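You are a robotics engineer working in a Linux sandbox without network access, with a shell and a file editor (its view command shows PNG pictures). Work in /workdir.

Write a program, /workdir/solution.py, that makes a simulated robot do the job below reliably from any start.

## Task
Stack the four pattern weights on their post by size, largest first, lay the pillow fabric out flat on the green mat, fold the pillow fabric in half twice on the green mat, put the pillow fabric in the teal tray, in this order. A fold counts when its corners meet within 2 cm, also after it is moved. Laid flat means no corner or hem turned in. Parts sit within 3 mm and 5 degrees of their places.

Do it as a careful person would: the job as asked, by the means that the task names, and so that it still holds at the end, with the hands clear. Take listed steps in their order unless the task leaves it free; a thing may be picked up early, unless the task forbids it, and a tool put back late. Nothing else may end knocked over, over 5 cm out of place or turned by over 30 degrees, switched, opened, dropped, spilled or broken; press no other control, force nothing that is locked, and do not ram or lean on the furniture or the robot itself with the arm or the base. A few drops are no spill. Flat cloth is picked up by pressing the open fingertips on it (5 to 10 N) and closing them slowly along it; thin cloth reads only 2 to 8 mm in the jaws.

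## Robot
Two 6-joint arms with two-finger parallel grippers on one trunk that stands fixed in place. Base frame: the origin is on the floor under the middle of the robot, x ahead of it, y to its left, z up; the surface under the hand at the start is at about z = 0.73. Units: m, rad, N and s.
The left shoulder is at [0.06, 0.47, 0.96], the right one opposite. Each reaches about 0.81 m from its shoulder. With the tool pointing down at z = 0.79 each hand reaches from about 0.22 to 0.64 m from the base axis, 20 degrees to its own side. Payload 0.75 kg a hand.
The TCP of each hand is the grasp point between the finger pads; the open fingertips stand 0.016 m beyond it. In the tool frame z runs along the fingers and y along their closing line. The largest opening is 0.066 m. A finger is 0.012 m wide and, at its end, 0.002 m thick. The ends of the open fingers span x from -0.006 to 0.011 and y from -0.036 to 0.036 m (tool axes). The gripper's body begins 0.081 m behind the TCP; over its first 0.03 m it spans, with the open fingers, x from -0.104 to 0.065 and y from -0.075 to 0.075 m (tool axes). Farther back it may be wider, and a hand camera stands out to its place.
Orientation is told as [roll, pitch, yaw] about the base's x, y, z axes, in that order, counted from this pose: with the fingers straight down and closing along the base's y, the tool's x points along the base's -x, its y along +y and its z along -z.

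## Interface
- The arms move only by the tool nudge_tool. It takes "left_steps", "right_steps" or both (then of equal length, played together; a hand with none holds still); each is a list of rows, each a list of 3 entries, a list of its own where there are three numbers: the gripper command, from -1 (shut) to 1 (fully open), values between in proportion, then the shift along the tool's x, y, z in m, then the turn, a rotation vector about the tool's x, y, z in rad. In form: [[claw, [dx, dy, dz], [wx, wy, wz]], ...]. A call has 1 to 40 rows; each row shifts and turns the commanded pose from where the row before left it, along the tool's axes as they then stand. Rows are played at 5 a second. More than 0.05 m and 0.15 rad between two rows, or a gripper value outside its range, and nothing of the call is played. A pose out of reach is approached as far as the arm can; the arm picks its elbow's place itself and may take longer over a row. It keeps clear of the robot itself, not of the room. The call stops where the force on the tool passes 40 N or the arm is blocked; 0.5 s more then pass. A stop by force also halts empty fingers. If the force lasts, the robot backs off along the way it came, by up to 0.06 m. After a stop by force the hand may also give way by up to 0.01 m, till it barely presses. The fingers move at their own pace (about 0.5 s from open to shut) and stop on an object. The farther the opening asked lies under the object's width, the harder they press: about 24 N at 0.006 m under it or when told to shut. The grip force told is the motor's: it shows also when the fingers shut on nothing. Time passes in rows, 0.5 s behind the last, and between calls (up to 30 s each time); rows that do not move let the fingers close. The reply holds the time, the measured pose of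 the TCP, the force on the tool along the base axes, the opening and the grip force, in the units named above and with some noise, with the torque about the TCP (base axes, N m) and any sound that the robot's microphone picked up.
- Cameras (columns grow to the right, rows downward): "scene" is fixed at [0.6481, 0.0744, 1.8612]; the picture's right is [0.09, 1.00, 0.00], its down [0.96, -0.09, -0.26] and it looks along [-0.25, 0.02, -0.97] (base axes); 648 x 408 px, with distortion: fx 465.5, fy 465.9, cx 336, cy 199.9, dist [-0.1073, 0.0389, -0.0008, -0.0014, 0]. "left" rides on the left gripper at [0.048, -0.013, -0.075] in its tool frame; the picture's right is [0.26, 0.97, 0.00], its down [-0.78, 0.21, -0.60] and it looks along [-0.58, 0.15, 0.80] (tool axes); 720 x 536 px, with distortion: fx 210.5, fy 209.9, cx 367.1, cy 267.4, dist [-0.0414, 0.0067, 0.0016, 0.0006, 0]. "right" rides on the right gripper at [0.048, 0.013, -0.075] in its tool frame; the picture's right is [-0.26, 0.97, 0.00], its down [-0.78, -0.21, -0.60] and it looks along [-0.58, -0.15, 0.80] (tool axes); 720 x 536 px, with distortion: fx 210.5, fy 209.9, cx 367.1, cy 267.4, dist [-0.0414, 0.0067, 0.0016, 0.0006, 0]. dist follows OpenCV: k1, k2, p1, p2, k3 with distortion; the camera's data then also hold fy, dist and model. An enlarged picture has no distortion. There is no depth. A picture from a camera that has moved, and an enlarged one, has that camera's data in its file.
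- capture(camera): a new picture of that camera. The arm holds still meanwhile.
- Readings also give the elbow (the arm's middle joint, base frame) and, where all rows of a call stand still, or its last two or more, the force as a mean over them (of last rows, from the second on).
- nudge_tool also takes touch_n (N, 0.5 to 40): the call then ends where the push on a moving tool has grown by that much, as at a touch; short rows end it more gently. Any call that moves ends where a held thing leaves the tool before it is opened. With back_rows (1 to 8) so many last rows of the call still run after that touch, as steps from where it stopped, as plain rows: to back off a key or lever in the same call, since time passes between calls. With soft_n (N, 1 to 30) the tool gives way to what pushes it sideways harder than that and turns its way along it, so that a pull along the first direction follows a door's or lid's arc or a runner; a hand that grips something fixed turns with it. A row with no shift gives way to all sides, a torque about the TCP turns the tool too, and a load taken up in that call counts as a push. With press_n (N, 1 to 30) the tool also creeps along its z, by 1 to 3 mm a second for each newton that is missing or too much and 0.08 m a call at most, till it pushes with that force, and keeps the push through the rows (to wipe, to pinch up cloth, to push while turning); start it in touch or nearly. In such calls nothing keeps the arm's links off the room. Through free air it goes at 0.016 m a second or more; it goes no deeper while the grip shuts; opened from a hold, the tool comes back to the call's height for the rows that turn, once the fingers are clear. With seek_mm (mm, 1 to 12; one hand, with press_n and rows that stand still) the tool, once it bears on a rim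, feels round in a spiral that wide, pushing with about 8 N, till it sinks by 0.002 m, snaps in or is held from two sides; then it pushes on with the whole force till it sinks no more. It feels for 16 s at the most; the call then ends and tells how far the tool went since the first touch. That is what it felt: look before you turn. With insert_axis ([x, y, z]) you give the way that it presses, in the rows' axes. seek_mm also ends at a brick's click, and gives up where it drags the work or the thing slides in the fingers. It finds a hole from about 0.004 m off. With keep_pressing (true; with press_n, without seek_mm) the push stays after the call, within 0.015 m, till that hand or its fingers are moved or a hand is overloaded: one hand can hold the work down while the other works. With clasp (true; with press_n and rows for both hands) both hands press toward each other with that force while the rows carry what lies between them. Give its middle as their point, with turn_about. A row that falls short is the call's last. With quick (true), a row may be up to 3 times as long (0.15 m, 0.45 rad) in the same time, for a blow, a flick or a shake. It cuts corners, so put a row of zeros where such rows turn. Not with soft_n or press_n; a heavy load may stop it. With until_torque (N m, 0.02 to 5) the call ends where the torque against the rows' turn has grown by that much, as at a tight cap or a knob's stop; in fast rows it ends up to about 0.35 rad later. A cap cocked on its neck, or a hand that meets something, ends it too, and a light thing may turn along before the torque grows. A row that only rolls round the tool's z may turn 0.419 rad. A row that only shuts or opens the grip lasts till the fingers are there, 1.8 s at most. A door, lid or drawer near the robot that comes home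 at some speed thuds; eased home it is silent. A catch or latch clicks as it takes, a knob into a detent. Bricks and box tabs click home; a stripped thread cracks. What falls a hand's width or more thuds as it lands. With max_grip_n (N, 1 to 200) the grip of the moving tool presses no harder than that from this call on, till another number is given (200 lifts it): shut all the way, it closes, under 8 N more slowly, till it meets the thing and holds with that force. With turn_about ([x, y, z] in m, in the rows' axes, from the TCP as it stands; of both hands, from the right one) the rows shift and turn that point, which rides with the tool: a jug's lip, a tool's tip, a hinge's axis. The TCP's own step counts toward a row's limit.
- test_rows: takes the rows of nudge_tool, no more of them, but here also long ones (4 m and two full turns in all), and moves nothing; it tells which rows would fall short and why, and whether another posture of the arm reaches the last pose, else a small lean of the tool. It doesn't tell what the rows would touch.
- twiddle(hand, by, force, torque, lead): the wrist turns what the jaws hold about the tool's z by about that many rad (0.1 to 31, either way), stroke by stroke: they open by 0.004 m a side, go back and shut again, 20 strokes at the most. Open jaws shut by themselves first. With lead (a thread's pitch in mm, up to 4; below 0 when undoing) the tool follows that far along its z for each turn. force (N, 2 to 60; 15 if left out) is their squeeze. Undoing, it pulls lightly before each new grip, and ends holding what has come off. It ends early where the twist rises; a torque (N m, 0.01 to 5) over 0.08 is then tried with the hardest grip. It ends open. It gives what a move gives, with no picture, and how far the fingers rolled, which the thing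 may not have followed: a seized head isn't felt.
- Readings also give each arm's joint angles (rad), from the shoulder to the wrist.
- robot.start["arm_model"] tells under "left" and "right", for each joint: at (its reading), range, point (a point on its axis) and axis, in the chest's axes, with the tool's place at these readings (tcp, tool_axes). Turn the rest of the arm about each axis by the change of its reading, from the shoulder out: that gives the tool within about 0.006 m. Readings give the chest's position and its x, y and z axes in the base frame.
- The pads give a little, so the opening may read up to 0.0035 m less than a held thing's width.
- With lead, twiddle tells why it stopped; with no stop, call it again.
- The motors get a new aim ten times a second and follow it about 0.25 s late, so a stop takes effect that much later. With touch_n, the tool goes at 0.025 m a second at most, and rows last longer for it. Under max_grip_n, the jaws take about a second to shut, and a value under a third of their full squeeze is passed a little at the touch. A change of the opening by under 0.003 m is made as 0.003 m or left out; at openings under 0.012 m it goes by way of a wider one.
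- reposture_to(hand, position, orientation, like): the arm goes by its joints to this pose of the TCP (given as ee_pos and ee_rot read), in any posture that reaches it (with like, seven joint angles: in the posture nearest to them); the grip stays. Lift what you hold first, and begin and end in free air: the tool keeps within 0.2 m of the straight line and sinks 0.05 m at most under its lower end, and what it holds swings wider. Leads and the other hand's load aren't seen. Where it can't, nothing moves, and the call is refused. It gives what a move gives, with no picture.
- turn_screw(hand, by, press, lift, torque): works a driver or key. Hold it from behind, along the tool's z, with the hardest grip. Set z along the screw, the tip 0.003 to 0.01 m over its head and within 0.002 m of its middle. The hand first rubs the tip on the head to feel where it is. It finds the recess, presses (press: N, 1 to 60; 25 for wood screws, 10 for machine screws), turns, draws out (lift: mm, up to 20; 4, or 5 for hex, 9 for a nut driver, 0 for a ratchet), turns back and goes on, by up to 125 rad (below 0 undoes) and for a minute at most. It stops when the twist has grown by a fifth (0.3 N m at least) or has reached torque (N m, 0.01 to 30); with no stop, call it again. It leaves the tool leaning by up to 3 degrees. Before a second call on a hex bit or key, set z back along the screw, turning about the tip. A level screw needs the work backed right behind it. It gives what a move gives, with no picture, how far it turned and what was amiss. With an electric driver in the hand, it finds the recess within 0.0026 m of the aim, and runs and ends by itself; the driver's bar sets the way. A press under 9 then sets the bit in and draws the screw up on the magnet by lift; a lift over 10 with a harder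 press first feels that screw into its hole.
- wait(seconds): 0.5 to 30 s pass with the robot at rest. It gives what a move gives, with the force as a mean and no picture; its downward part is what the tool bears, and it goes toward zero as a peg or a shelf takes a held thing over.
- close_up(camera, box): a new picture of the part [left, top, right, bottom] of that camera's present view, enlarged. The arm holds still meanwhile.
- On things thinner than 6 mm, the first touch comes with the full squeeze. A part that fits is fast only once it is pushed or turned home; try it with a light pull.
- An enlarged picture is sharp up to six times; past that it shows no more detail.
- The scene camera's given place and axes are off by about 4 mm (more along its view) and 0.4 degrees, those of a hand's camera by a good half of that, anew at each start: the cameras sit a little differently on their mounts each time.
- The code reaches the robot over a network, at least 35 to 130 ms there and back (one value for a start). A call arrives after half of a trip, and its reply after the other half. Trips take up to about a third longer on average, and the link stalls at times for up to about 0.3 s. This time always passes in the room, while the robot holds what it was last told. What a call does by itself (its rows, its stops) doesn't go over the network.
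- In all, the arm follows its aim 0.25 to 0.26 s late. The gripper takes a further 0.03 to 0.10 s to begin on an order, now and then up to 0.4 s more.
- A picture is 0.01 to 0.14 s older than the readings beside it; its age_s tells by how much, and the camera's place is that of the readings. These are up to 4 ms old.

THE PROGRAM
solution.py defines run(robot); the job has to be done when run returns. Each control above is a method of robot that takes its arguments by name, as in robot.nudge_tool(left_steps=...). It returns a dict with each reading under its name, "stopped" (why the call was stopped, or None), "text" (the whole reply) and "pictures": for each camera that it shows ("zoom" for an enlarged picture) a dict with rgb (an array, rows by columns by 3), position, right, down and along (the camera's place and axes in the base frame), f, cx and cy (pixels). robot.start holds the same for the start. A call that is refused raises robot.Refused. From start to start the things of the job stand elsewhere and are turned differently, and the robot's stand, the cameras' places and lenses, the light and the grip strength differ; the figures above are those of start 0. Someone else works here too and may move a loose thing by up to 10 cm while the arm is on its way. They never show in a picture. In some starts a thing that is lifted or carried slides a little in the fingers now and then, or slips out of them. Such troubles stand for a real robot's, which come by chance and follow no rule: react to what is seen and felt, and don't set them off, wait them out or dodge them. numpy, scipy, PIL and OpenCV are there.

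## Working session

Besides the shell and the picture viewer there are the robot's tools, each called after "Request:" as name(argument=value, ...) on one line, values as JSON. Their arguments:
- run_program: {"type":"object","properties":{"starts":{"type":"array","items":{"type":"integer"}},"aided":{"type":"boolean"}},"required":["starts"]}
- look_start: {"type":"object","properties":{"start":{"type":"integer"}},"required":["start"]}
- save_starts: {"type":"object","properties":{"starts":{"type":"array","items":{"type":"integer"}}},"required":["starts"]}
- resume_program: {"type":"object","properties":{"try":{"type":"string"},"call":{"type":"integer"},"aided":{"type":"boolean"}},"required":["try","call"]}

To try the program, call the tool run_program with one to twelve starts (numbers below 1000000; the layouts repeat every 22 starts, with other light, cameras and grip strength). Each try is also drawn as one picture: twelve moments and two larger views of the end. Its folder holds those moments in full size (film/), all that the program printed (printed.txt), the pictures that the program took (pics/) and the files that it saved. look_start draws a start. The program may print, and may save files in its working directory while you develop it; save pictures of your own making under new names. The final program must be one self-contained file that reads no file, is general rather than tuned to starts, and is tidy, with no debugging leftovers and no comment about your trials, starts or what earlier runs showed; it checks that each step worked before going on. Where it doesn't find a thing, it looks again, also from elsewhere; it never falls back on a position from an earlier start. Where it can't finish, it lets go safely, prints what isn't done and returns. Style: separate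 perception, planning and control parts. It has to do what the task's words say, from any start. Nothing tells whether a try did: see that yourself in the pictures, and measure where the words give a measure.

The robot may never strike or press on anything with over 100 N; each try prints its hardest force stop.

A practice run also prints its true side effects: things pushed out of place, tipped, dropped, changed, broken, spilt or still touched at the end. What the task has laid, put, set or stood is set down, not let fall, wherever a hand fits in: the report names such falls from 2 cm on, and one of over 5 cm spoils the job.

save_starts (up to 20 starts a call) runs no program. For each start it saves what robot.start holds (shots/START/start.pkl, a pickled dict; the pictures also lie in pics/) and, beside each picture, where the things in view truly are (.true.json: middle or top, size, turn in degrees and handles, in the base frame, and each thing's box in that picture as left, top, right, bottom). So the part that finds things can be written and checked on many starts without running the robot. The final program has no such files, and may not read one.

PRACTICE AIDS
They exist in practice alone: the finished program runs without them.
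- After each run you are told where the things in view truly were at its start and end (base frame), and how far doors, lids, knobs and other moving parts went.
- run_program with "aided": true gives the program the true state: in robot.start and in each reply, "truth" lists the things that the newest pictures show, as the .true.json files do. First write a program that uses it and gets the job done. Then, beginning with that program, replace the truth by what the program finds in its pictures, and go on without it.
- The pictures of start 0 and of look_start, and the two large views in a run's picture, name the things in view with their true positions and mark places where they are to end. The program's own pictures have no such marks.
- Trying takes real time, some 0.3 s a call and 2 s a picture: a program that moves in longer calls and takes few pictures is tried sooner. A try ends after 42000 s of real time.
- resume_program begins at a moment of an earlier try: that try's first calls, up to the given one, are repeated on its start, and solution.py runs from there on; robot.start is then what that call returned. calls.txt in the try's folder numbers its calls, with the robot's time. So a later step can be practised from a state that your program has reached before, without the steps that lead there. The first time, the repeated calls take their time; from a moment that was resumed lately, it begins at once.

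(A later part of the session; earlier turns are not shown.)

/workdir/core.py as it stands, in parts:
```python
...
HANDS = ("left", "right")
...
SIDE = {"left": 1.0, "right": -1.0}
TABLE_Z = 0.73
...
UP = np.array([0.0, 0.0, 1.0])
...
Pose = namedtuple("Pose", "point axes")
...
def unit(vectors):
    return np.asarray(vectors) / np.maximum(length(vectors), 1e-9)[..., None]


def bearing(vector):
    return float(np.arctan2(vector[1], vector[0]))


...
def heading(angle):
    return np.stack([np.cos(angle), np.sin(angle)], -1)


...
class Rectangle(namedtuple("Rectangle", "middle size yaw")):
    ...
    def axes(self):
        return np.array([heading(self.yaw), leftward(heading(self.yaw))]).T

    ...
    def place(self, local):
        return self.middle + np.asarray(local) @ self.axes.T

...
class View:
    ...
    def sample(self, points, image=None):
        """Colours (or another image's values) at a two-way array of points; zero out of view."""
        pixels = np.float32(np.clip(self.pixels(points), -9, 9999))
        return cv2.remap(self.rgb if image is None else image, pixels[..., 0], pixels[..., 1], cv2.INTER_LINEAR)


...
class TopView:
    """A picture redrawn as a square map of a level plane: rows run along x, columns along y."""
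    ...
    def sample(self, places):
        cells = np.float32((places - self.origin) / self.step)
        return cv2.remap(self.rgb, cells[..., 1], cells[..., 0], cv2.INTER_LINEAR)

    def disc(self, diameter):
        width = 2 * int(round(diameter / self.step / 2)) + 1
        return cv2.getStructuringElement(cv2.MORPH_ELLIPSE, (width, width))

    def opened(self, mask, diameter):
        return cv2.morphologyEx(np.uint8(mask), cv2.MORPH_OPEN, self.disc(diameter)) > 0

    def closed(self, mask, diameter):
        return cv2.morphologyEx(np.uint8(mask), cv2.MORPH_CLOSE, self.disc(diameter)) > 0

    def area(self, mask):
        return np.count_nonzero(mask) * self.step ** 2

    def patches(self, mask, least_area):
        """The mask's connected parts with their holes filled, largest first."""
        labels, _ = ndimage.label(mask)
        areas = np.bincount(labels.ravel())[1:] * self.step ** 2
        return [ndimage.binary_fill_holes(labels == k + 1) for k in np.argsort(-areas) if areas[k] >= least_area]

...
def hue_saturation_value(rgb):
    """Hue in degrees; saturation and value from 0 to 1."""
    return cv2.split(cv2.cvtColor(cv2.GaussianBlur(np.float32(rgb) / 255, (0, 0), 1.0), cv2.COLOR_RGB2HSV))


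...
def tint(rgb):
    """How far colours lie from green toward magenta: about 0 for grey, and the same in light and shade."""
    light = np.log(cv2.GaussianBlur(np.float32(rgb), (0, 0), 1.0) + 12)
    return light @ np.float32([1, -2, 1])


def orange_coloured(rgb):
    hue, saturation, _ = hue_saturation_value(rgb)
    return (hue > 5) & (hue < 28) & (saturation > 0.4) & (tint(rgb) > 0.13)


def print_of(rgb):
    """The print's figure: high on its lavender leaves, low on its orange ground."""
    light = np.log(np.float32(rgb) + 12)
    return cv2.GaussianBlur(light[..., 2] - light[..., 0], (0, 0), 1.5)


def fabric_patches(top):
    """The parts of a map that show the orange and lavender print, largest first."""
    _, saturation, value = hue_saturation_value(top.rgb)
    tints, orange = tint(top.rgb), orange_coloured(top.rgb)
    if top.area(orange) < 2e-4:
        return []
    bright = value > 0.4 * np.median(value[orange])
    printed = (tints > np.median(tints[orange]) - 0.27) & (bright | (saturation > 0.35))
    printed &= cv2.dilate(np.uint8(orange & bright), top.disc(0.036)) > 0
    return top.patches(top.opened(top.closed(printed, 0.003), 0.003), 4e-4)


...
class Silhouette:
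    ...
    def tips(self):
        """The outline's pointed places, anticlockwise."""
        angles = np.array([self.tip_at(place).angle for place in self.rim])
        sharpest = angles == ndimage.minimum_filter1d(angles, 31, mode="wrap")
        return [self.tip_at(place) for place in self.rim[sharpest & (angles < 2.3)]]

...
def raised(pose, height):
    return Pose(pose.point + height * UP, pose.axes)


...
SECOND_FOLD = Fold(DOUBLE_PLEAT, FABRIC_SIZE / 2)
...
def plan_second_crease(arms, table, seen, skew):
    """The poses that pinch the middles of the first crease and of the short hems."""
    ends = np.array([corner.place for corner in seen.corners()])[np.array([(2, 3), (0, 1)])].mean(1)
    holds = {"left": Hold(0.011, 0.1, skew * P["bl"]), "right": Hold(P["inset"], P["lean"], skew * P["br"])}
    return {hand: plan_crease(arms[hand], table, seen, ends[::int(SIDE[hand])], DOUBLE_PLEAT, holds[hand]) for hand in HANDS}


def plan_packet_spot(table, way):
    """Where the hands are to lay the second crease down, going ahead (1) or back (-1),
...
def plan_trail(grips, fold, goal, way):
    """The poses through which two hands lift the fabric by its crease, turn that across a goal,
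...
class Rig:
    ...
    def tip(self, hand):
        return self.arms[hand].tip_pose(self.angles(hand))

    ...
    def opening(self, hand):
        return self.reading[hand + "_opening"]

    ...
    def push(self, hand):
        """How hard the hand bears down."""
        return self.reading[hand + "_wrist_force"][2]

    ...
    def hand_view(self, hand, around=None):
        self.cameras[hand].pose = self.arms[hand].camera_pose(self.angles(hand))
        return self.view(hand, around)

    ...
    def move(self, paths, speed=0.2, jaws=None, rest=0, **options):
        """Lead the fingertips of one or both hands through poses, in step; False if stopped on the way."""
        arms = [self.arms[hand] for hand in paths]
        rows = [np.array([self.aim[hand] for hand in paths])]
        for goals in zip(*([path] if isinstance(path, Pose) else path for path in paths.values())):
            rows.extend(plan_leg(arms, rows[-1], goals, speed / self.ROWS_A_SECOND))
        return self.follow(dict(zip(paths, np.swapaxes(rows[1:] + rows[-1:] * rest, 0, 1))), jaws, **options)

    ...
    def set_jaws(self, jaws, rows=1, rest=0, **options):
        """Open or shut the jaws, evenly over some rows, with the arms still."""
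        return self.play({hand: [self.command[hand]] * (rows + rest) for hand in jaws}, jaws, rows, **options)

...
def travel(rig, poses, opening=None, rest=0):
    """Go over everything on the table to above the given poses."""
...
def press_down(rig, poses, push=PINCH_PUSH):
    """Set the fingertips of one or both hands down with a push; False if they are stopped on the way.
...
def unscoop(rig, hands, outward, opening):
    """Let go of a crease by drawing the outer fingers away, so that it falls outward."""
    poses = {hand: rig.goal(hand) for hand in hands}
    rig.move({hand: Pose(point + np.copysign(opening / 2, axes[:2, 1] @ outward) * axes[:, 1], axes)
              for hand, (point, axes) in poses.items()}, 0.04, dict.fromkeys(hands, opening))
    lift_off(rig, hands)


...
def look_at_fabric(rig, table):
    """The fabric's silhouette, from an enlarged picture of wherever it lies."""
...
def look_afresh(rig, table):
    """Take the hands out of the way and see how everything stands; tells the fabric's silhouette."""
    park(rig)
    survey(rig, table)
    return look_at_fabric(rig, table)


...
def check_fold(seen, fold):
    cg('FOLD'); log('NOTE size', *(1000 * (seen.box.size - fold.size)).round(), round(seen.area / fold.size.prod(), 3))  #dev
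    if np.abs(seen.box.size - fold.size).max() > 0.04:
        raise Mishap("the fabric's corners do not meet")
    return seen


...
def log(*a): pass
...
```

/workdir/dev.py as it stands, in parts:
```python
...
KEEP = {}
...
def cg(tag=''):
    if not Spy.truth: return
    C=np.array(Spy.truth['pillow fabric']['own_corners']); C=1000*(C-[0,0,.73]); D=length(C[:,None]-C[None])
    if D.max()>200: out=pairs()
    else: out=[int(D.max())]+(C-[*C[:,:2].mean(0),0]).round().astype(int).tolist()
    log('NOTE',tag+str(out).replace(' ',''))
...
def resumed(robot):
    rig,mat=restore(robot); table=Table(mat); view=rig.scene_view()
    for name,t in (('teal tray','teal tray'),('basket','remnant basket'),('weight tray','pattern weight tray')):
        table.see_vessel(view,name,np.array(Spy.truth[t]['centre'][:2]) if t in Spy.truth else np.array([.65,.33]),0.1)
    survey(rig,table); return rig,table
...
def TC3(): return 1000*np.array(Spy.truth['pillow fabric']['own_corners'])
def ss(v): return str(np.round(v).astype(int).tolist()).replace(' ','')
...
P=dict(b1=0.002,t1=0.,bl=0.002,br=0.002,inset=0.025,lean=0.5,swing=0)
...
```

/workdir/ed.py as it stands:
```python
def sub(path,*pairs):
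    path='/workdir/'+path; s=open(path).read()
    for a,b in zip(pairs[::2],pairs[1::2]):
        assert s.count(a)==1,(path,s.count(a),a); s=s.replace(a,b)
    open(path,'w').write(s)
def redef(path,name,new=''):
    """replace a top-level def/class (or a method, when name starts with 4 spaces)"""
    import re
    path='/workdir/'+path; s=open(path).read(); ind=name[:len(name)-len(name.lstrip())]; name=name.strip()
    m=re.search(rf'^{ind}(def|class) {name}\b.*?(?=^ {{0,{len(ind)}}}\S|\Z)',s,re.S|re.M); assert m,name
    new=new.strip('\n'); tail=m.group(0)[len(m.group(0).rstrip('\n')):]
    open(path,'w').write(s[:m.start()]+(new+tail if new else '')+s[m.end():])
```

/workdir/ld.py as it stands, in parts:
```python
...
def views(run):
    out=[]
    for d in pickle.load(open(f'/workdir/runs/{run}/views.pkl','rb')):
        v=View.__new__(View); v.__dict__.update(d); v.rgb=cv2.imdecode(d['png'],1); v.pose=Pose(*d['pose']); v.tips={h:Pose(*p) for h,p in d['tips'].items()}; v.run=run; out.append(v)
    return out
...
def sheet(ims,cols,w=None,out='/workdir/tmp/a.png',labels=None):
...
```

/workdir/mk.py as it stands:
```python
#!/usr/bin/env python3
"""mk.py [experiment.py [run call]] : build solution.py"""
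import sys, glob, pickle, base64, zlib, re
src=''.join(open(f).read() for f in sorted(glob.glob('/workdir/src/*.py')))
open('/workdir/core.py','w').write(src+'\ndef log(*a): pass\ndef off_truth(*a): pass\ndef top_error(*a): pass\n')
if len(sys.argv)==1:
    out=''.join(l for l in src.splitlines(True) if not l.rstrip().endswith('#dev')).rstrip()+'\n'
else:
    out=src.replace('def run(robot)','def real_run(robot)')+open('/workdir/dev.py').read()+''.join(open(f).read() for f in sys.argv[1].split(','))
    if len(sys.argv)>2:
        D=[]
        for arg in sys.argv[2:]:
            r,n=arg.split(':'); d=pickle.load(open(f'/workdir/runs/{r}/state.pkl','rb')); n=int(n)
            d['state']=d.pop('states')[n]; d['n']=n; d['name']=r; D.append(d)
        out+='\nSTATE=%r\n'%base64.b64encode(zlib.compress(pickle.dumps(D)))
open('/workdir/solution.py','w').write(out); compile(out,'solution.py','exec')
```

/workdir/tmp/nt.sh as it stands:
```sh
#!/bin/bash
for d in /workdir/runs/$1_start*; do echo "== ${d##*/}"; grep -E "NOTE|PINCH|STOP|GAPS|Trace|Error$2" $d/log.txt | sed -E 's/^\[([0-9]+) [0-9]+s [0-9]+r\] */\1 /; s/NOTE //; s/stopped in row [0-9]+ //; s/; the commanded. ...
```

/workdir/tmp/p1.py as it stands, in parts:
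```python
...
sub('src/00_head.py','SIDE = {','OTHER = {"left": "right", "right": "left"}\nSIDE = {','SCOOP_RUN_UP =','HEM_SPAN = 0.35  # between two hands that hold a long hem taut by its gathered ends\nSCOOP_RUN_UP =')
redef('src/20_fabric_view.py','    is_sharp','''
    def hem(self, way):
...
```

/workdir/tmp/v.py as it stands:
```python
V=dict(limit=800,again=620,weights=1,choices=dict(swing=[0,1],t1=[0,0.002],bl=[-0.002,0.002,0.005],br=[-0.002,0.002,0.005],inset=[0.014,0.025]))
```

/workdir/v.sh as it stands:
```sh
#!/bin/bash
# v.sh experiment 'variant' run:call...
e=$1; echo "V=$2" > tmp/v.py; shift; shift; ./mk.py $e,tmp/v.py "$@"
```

```bash
cd /workdir && cat > e53.py <<'EOF'
def peek(rig,h,tag=''):
    t=rig.tip(h); rig.hand_view(h, t.point+np.array([[x,y,z] for x in(-.05,.05) for y in(-.025,.0) for z in(0,.03)]))
    D=TC3()-KEEP['c0']; log('NOTE',tag,'o%.1f'%(1000*rig.opening(h)),'F%d'%rig.push(h),'z%.1f'%(1000*(t.point[2]-TABLE_Z)),ss(D[:,0]),ss(D[:,1]))
def main(robot):
    rig,table=resumed(robot); P.update(V.get('P',{})); log('NOTE',str(V).replace("'",'').replace(' ','')); seen=look_at_fabric(rig,table); cg('SW'); KEEP['c0']=TC3()
    grips=plan_second_crease(rig.arms,table,seen,1); travel(rig,grips,V.get('w',0.066))
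    for step in V['s']:
        hands=[h for h in HANDS if h[0] in step[0]]; k,v=step[1:]
        if k=='p': press_down(rig,{h:grips[h] for h in hands},v)
        if k=='o': rig.set_jaws(dict.fromkeys(hands,v/1000),rows=V.get('rows',4))
        if k=='z': rig.move({h:raised(grips[h],v/1000) for h in hands},speed=0.05,rest=1)
        peek(rig,'right',f'{step[0]}{k}{v}')
    if V.get('stop'): return
    goal=plan_packet_spot(table,-1)
    for paths in plan_trail(grips,SECOND_FOLD,goal,-1): rig.move(paths,speed=0.12,rest=2); peek(rig,'right'); cg()
    unscoop(rig,HANDS,-goal.axes[:,0],0.03); check_fold(look_afresh(rig,table),SECOND_FOLD)
EOF
./v.sh e53.py "dict(s=[('lr','p',21),('lr','o',52),('lr','o',38),('lr','o',24),('lr','o',12),('lr','o',2),('lr','z',12)])" 069_start7:169
```

```text
(no output)
```

Request:
resume_program(try="069_start7", call=169, aided=true)

```text
start 7: the program ran to its end; ended at 285 s after 36 calls; force stops 0; side effects: none; picture: runs/094_start7/film.png
truly, at the start (base frame, m): weight post middle [0.573, -0.366, 0.772], turned 131.0 degrees; large pattern weight middle [0.403, -0.447, 0.744], turned -94.0 degrees; medium pattern weight middle [0.324, -0.37, 0.744], turned 111.0 degrees; small pattern weight middle [0.325, -0.443, 0.744], turned 1.0 degrees; tiny pattern weight middle [0.408, -0.371, 0.744], turned -94.0 degrees; pillow fabric middle [0.65, 0.318, 0.753], its own corners [[0.746, 0.395, 0.745], [0.574, 0.422, 0.739], [0.54, 0.251, 0.739], [0.741, 0.222, 0.747]], 27% lying open; green mat top [0.475, -0.025, 0.73], turned 90.0 degrees; fabric tray top [0.394, 0.366, 0.734], turned -94.0 degrees; pattern weight tray middle [0.358, -0.414, 0.736], turned -94.0 degrees; teal tray middle [0.394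, 0.366, 0.75], turned -94.0 degrees; remnant basket middle [0.65, 0.315, 0.76], turned -100.0 degrees
truly, at the end (base frame, m): weight post middle [0.573, -0.366, 0.772], turned 131.0 degrees; large pattern weight middle [0.403, -0.447, 0.744], turned -94.0 degrees; medium pattern weight middle [0.324, -0.37, 0.744], turned 111.0 degrees; small pattern weight middle [0.325, -0.443, 0.744], turned 1.0 degrees; tiny pattern weight middle [0.408, -0.371, 0.744], turned -94.0 degrees; pillow fabric middle [0.384, 0.01, 0.738], its own corners [[0.457, -0.112, 0.731], [0.444, -0.104, 0.733], [0.436, -0.09, 0.731], [0.459, -0.077, 0.734]], 26% lying open; green mat top [0.475, -0.025, 0.73], turned 90.0 degrees; fabric tray top [0.394, 0.366, 0.734], turned -94.0 degrees; teal tray middle [0.394, 0.366, 0.75], turned -94.0 degrees; pattern weight tray middle [0.358, -0.414, 0.736], turned -94.0 degrees
```

```bash
cd /workdir; tmp/nt.sh 094 | tr '|' '\n'; R=0.2 python3 tmp/hv.py 094 4 7:169-210
```

```text
== 094_start7
171 {s:[(lr,p,21),(lr,o,52),(lr,o,38),(lr,o,24),(lr,o,12),(lr,o,2),(lr,z,12)]}
173 SW[14,-1,-1][16,3,0]
180 lrp21 o65.5 F21 z5.4 [5,5,7,6] [8,7,0,0]
182 lro52 o50.9 F24 z5.1 [-4,-5,11,10] [-2,-2,1,1]
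184 lro38 o37.0 F22 z5.0 [-13,-14,17,15] [-8,-6,2,2]
186 lro24 o24.1 F23 z4.9 [-21,-21,23,21] [-8,-6,3,4]
187 STOP (left hand): LT
189 lro12 o10.1 F18 z5.1 [-21,-23,28,19] [1,2,4,8]
191 lro2 o3.4 F17 z5.1 [-25,-27,28,15] [1,3,6,12]
193 lrz12 o3.4 F-2 z11.2 [-31,-33,19,7] [-10,-7,10,16]
195  o3.4 F0 z154.5 [-61,-44,260,250] [-42,-32,21,25]
195 [34,[0,-18,11],[3,-7,32],[-5,9,14],[1,16,11]]
199  o3.4 F-1 z6.6 [-178,-178,129,134] [-39,-33,21,29]
199 [35,[8,-16,1],[-6,-10,2],[-11,8,1],[10,18,3]]
205 FOLD[35,[8,-16,1],[-5,-8,3],[-13,6,1],[10,19,4]]
205 size 11.0 10.0 1.027
```

View /workdir/tmp/a.png

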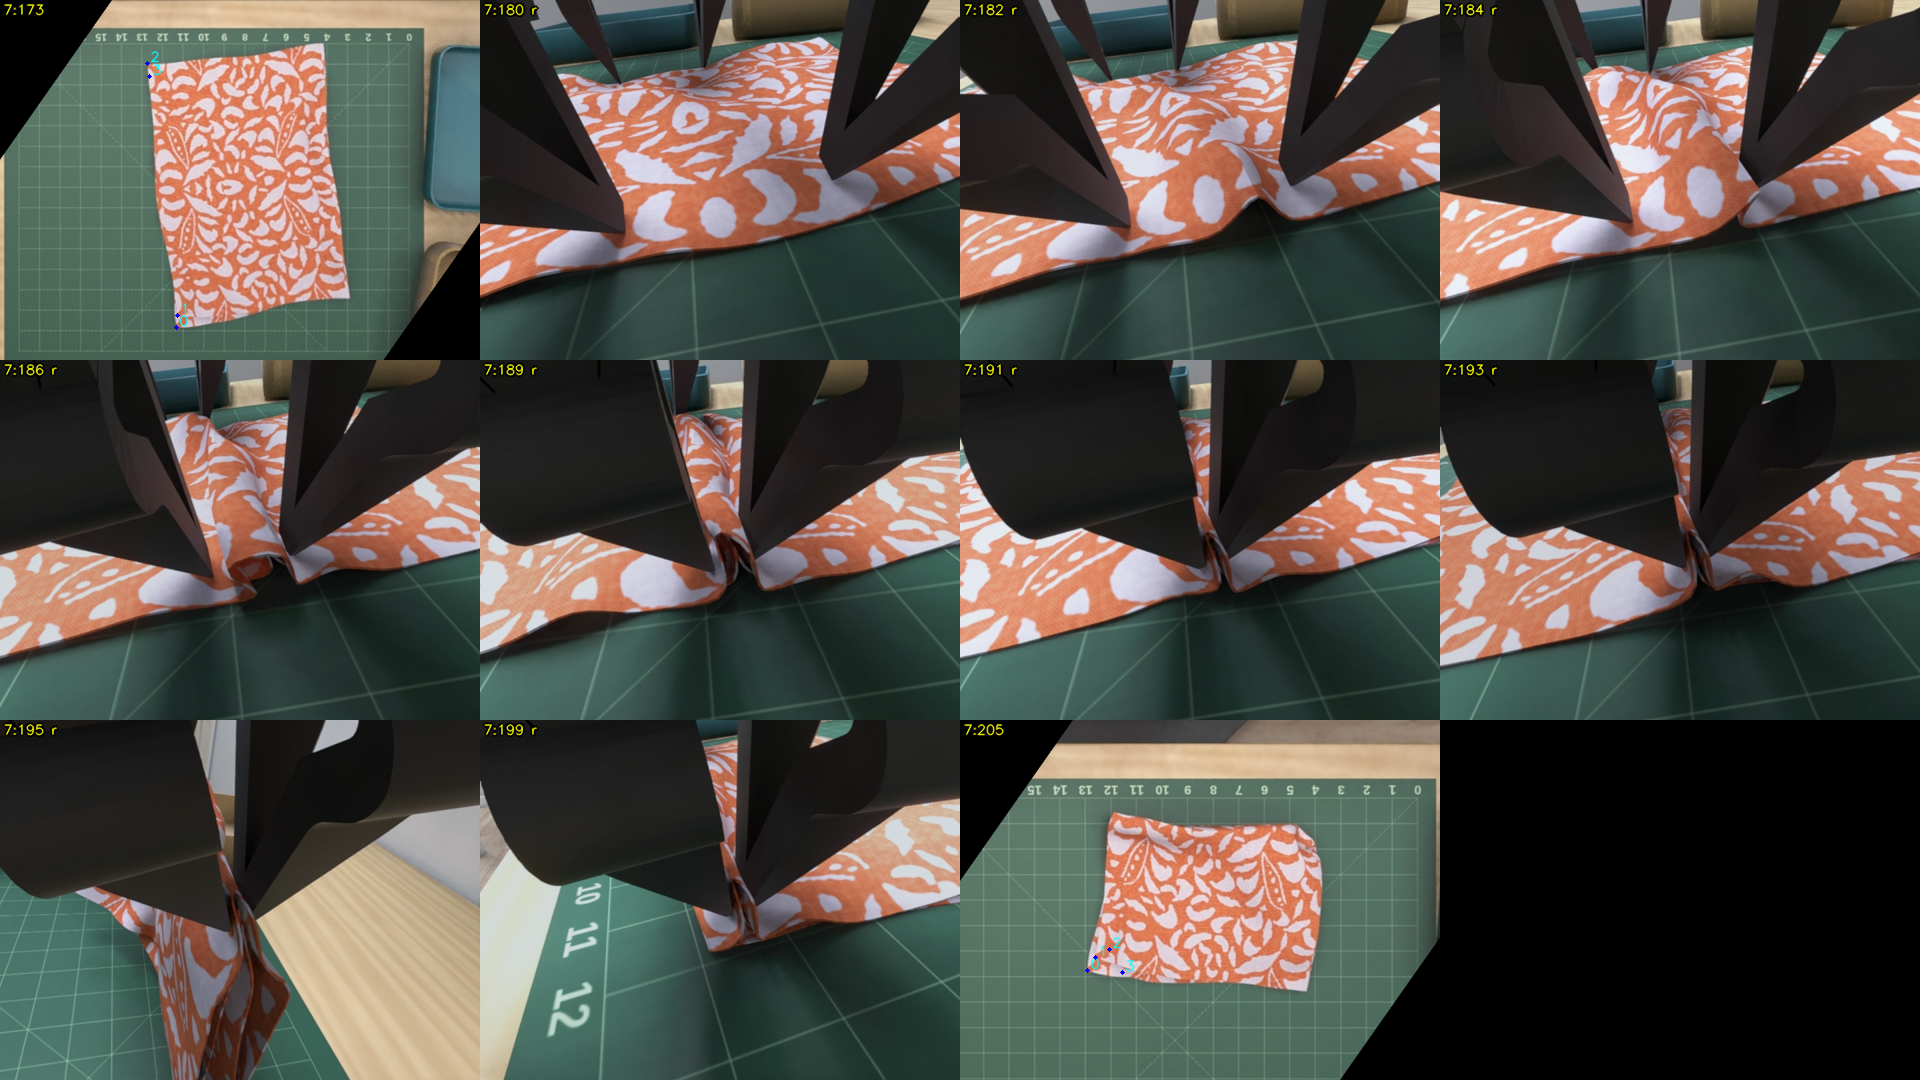

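```bash
cd /workdir && python3 - <<'EOF'
from ed import *
sub('e53.py',"        if k=='z':","        if k=='u': rig.move({h:Pose(rig.tip(h).point+v/1000*UP,grips[h].axes) for h in hands},speed=0.05,rest=1)\n        if k=='z':")
sub('e53.py',"def peek(rig,h,tag=''):\n    t=rig.tip(h); rig.hand_view(h, t.point+np.array([[x,y,z] for x in(-.05,.05) for y in(-.025,.0) for z in(0,.03)]))",
"def peek(rig,h,tag=''):\n    for g in HANDS: t=rig.tip(g); rig.hand_view(g, t.point+np.array([[x,y*SIDE[g],z] for x in(-.05,.05) for y in(.025,.0) for z in(0,.03)]))")
sub('e53.py',"'o%.1f'%(1000*rig.opening(h)),","'o%.1f/%.1f'%(1000*rig.opening('left'),1000*rig.opening(h)),")
EOF
./v.sh e53.py "dict(s=[('lr','p',21),('lr','o',24),('lr','u',3),('lr','o',2),('lr','z',12)])" 069_start7:169
```

```text
(no output)
```

Request:
resume_program(try="069_start7", call=169, aided=true)

```text
start 7: the program ran to its end; ended at 287 s after 39 calls; force stops 0; side effects: none; picture: runs/095_start7/film.png
truly, at the start (base frame, m): weight post middle [0.573, -0.366, 0.772], turned 131.0 degrees; large pattern weight middle [0.403, -0.447, 0.744], turned -94.0 degrees; medium pattern weight middle [0.324, -0.37, 0.744], turned 111.0 degrees; small pattern weight middle [0.325, -0.443, 0.744], turned 1.0 degrees; tiny pattern weight middle [0.408, -0.371, 0.744], turned -94.0 degrees; pillow fabric middle [0.65, 0.318, 0.753], its own corners [[0.746, 0.395, 0.745], [0.574, 0.422, 0.739], [0.54, 0.251, 0.739], [0.741, 0.222, 0.747]], 27% lying open; green mat top [0.475, -0.025, 0.73], turned 90.0 degrees; fabric tray top [0.394, 0.366, 0.734], turned -94.0 degrees; pattern weight tray middle [0.358, -0.414, 0.736], turned -94.0 degrees; teal tray middle [0.394, 0.366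, 0.75], turned -94.0 degrees; remnant basket middle [0.65, 0.315, 0.76], turned -100.0 degrees
truly, at the end (base frame, m): weight post middle [0.573, -0.366, 0.772], turned 131.0 degrees; large pattern weight middle [0.403, -0.447, 0.744], turned -94.0 degrees; medium pattern weight middle [0.324, -0.37, 0.744], turned 111.0 degrees; small pattern weight middle [0.325, -0.443, 0.744], turned 1.0 degrees; tiny pattern weight middle [0.408, -0.371, 0.744], turned -94.0 degrees; pillow fabric middle [0.4, -0.07, 0.741], its own corners [[0.432, -0.171, 0.733], [0.409, -0.161, 0.733], [0.38, -0.196, 0.731], [0.402, -0.184, 0.734]], 24% lying open; green mat top [0.475, -0.025, 0.73], turned 90.0 degrees; fabric tray top [0.394, 0.366, 0.734], turned -94.0 degrees; teal tray middle [0.394, 0.366, 0.75], turned -94.0 degrees; pattern weight tray middle [0.358, -0.414, 0.736], turned -94.0 degrees
```

```bash
cd /workdir; tmp/nt.sh 095 | tr '|' '\n'; R=0.2 python3 tmp/hv.py 095 4 7:180-215
```

```text
== 095_start7
171 {s:[(lr,p,21),(lr,o,24),(lr,u,3),(lr,o,2),(lr,z,12)]}
173 SW[14,-1,-1][16,3,0]
181 lrp21 o65.9/65.2 F18 z5.5 [5,5,6,6] [8,7,1,1]
184 lro24 o24.9/23.8 F20 z5.2 [-16,-17,23,21] [-15,-13,3,4]
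185 STOP (left hand): LT
188 lru3 o23.9/23.4 F0 z13.1 [-15,-15,20,18] [-17,-15,4,5]
191 lro2 o2.1/3.6 F0 z13.9 [-25,-29,27,13] [-25,-22,-1,6]
194 lrz12 o2.1/3.8 F-2 z9.7 [-26,-30,21,8] [-32,-28,-6,1]
197  o2.1/3.6 F0 z154.9 [-70,-54,290,272] [-105,-83,-85,-80]
197 [57,[-17,0,30],[-15,23,42],[17,-16,69],[15,-8,49]]
202  o2.1/3.6 F0 z8.6 [-200,-209,77,81] [-97,-87,-86,-77]
202 [55,[25,7,3],[2,18,4],[-24,-18,1],[-4,-6,5]]
208 FOLD[57,[26,7,3],[3,17,3],[-26,-18,1],[-4,-6,4]]
208 size 13.0 15.0 0.951
```

View /workdir/tmp/a.png

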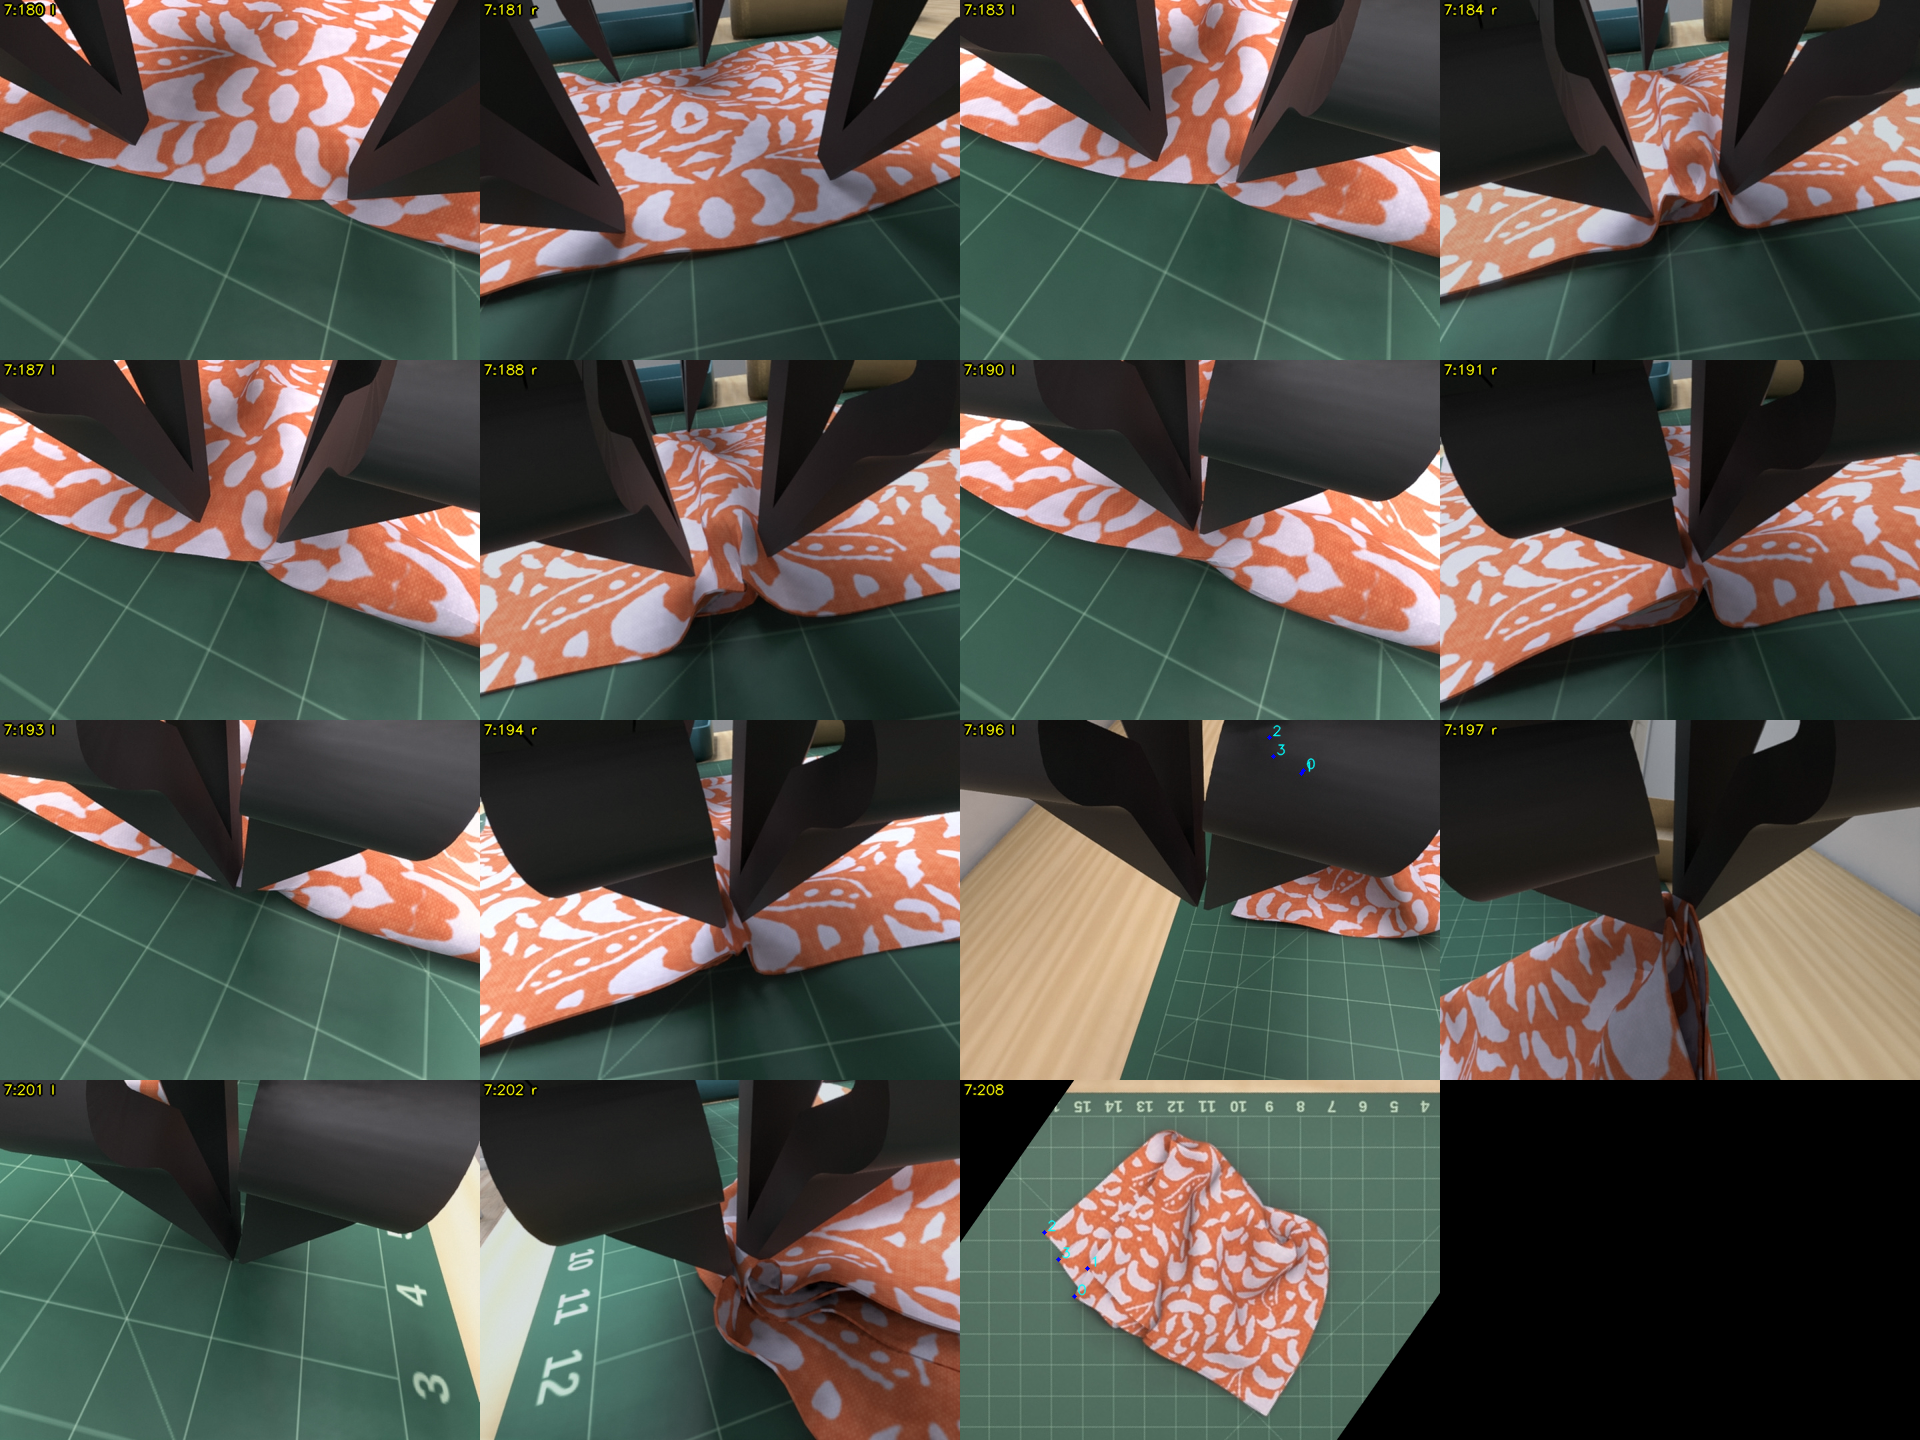

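```bash
cd /workdir && sed -n '/^class TopView/,/^def /p' src/10_view.py | head -70; cat ld.py | head -40; sed -n '/^class View/,/^class TopView/p' src/10_view.py | grep -n "def "
```

```text
class TopView:
    """A picture redrawn as a square map of a level plane: rows run along x, columns along y."""

    def __init__(self, view, middle, reach, step, height=0.0):
        self.step = step
        self.origin = np.asarray(middle)[:2] - reach
        count = int(round(2 * reach / step)) + 1
        self.places = self.origin + step * np.moveaxis(np.mgrid[:count, :count], 0, -1)
        self.rgb = view.sample(above(self.places, height))

    def sample(self, places):
        cells = np.float32((places - self.origin) / self.step)
        return cv2.remap(self.rgb, cells[..., 1], cells[..., 0], cv2.INTER_LINEAR)

    def disc(self, diameter):
        width = 2 * int(round(diameter / self.step / 2)) + 1
        return cv2.getStructuringElement(cv2.MORPH_ELLIPSE, (width, width))

    def opened(self, mask, diameter):
        return cv2.morphologyEx(np.uint8(mask), cv2.MORPH_OPEN, self.disc(diameter)) > 0

    def closed(self, mask, diameter):
        return cv2.morphologyEx(np.uint8(mask), cv2.MORPH_CLOSE, self.disc(diameter)) > 0

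    def area(self, mask):
        return np.count_nonzero(mask) * self.step ** 2

    def patches(self, mask, least_area):
        """The mask's connected parts with their holes filled, largest first."""
        labels, _ = ndimage.label(mask)
        areas = np.bincount(labels.ravel())[1:] * self.step ** 2
        return [ndimage.binary_fill_holes(labels == k + 1) for k in np.argsort(-areas) if areas[k] >= least_area]

    def outline(self, mask):
        """Places along the rim of a patch, anticlockwise."""
        rims, _ = cv2.findContours(np.uint8(mask), cv2.RETR_EXTERNAL, cv2.CHAIN_APPROX_NONE)
        return self.origin + self.step * max(rims, key=len)[:, 0, ::-1]


def hue_saturation_value(rgb):
import os; os.environ['OMP_NUM_THREADS']='1'
import pickle, glob, json, sys, time
from core import *
from PIL import Image
np.set_printoptions(precision=4,suppress=True,linewidth=220)
def views(run):
    out=[]
    for d in pickle.load(open(f'/workdir/runs/{run}/views.pkl','rb')):
        v=View.__new__(View); v.__dict__.update(d); v.rgb=cv2.imdecode(d['png'],1); v.pose=Pose(*d['pose']); v.tips={h:Pose(*p) for h,p in d['tips'].items()}; v.run=run; out.append(v)
    return out
def state(run): return pickle.load(open(f'/workdir/runs/{run}/state.pkl','rb'))
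def runs(pat): return sorted([os.path.basename(r) for r in glob.glob('/workdir/runs/'+pat) if os.path.exists(r+'/views.pkl')],key=lambda r:(r.split('_')[0],int(r.split('start')[1].split('_')[0])))
def start(i): return pickle.load(open(f'/workdir/shots/{i}/start.pkl','rb'))
def sheet(ims,cols,w=None,out='/workdir/tmp/a.png',labels=None):
    ims=[np.uint8(i*255) if i.dtype==bool else i for i in ims]
    ims=[np.ascontiguousarray(np.dstack([i]*3) if i.ndim==2 else i) for i in ims]
    if w: ims=[cv2.resize(i,(w,int(i.shape[0]*w/i.shape[1])),interpolation=cv2.INTER_AREA if w<i.shape[1] else cv2.INTER_CUBIC) for i in ims]
    H=max(i.shape[0] for i in ims); W=max(i.shape[1] for i in ims); M=np.zeros((H*((len(ims)+cols-1)//cols),W*cols,3),np.uint8)
    for k,i in enumerate(ims):
        i=i.copy()
        if labels:
            for c,t in (((0,0,0),3),((255,255,0),1)): cv2.putText(i,str(labels[k]),(3,14),0,0.45,c,t,cv2.LINE_AA)
        M[H*(k//cols):H*(k//cols)+i.shape[0],W*(k%cols):W*(k%cols)+i.shape[1]]=i
    Image.fromarray(M).save(out)
def truth(i):
    T=json.load(open(glob.glob(f'/workdir/shots/{i}/pics/*scene*true.json')[0])); T=[v for v in T.values() if isinstance(v,list)][0]
    return {t['name']:t for t in T}
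def rig0(i):
    class R: pass
    r=R(); r.start=start(i); return Rig(r)
4:    def __init__(self, picture):
13:    def size(self):
16:    def pixels(self, points):
27:    def rays(self, pixels):
33:    def box_around(self, points):
40:    def sample(self, points, image=None):
46:def hit_level(origin, rays, height=0.0):
```

```bash
cd /workdir && python3 - <<'EOF'
from ed import *
sub('src/20_fabric_view.py','''def fabric_patches(top):
    """The parts of a map that show the orange and lavender print, largest first."""
    _, saturation, value = hue_saturation_value(top.rgb)
    tints, orange = tint(top.rgb), orange_coloured(top.rgb)
    if top.area(orange) < 2e-4:
        return []
    bright = value > 0.4 * np.median(value[orange])
    printed = (tints > np.median(tints[orange]) - 0.27) & (bright | (saturation > 0.35))
    printed &= cv2.dilate(np.uint8(orange & bright), top.disc(0.036)) > 0
    return top.patches(top.opened(top.closed(printed, 0.003), 0.003), 4e-4)
''','''def printed(top):
    """Where a map shows the orange and lavender print."""
    _, saturation, value = hue_saturation_value(top.rgb)
    tints, orange = tint(top.rgb), orange_coloured(top.rgb)
    if top.area(orange) < 2e-4:
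        return np.zeros_like(orange)
    bright = value > 0.4 * np.median(value[orange])
    mask = (tints > np.median(tints[orange]) - 0.27) & (bright | (saturation > 0.35))
    mask &= cv2.dilate(np.uint8(orange & bright), top.disc(0.036)) > 0
    return top.opened(top.closed(mask, 0.003), 0.003)


def fabric_patches(top):
    """The parts of a map that show the print, largest first."""
    return top.patches(printed(top), 4e-4)


def mirror_line(view, place, across):
    """How far the fabric's middle line passes from a place, in a direction across it; None if it does not show.

    The print is mirrored about that line."""
    top = TopView(view, place, 0.09, 0.001, 0.002)
    figure, shown = print_of(top.rgb), cv2.erode(np.uint8(printed(top)), top.disc(0.004))
    layers, matches = np.dstack([figure, shown]), []
    for slant in np.linspace(-0.16, 0.16, 9):
        axes = heading(bearing(across) + slant + np.array([0, np.pi / 2]))
        strip = top.sample(place[:2] + 0.001 * np.moveaxis(np.mgrid[-60:61, -50:51:2], 0, -1) @ axes, layers)
        for offset in range(-25, 26):
            ahead, behind = strip[63 + offset:96 + offset], strip[25 + offset:58 + offset][::-1]
            both = ahead[..., 1] * behind[..., 1] > 0.99
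            if both.sum() > 250:
                matches.append((np.corrcoef(ahead[both, 0], behind[both, 0])[0, 1], offset, slant))
    score, offset, slant = max(matches, default=(0, 0, 0))
    log('NOTE axis', round(score, 2), offset, round(slant, 2))  #dev
    return 0.001 * offset if score > 0.6 else None
''')
sub('src/10_view.py','''    def sample(self, places):
        cells = np.float32((places - self.origin) / self.step)
        return cv2.remap(self.rgb, cells''','''    def sample(self, places, image=None):
        cells = np.float32((places - self.origin) / self.step)
        return cv2.remap(self.rgb if image is None else image, cells''')
EOF
./mk.py e53.py; cat > tmp/ax.py <<'EOF'
import sys; sys.path.insert(0,'/workdir')
import core; from ld import *
core.log=lambda *a:print('  ',*a[1:],end='')
ims=[];lab=[]
for a in sys.argv[1:]:
    r,ns=a.split(':'); V=views(r)
    for v in V:
        if v.hand and str(v.n) in ns.split(','):
            t=v.tips[v.hand]; ac=unit(t.axes[:2,1]); ac*=np.sign(ac[np.argmax(abs(ac))]); print(r,v.n,v.hand,end=''); t0=time.time(); o=mirror_line(v,t.point,ac); print(' %.2fs'%(time.time()-t0))
            top=TopView(v,t.point,0.09,0.0005,0.002); im=top.rgb.copy(); im[~printed(top)]//=2; cv2.circle(im,(180,180),3,(0,255,255),-1)
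            if o is not None: cv2.circle(im,tuple(int(x) for x in (180+o*ac/0.0005)[::-1]),3,(0,0,255),-1)
            ims.append(im); lab.append(a)
sheet(ims,4)
EOF
python3 tmp/ax.py 095_start7:180,181,183 094_start7:180
```

```text
095_start7 180 left   0.66 -9 0.04 0.03s
095_start7 181 right   0.86 -5 0.0 0.03s
095_start7 183 left   0.52 10 -0.12 0.02s
094_start7 180 right   0.85 -5 0.0 0.03s
```

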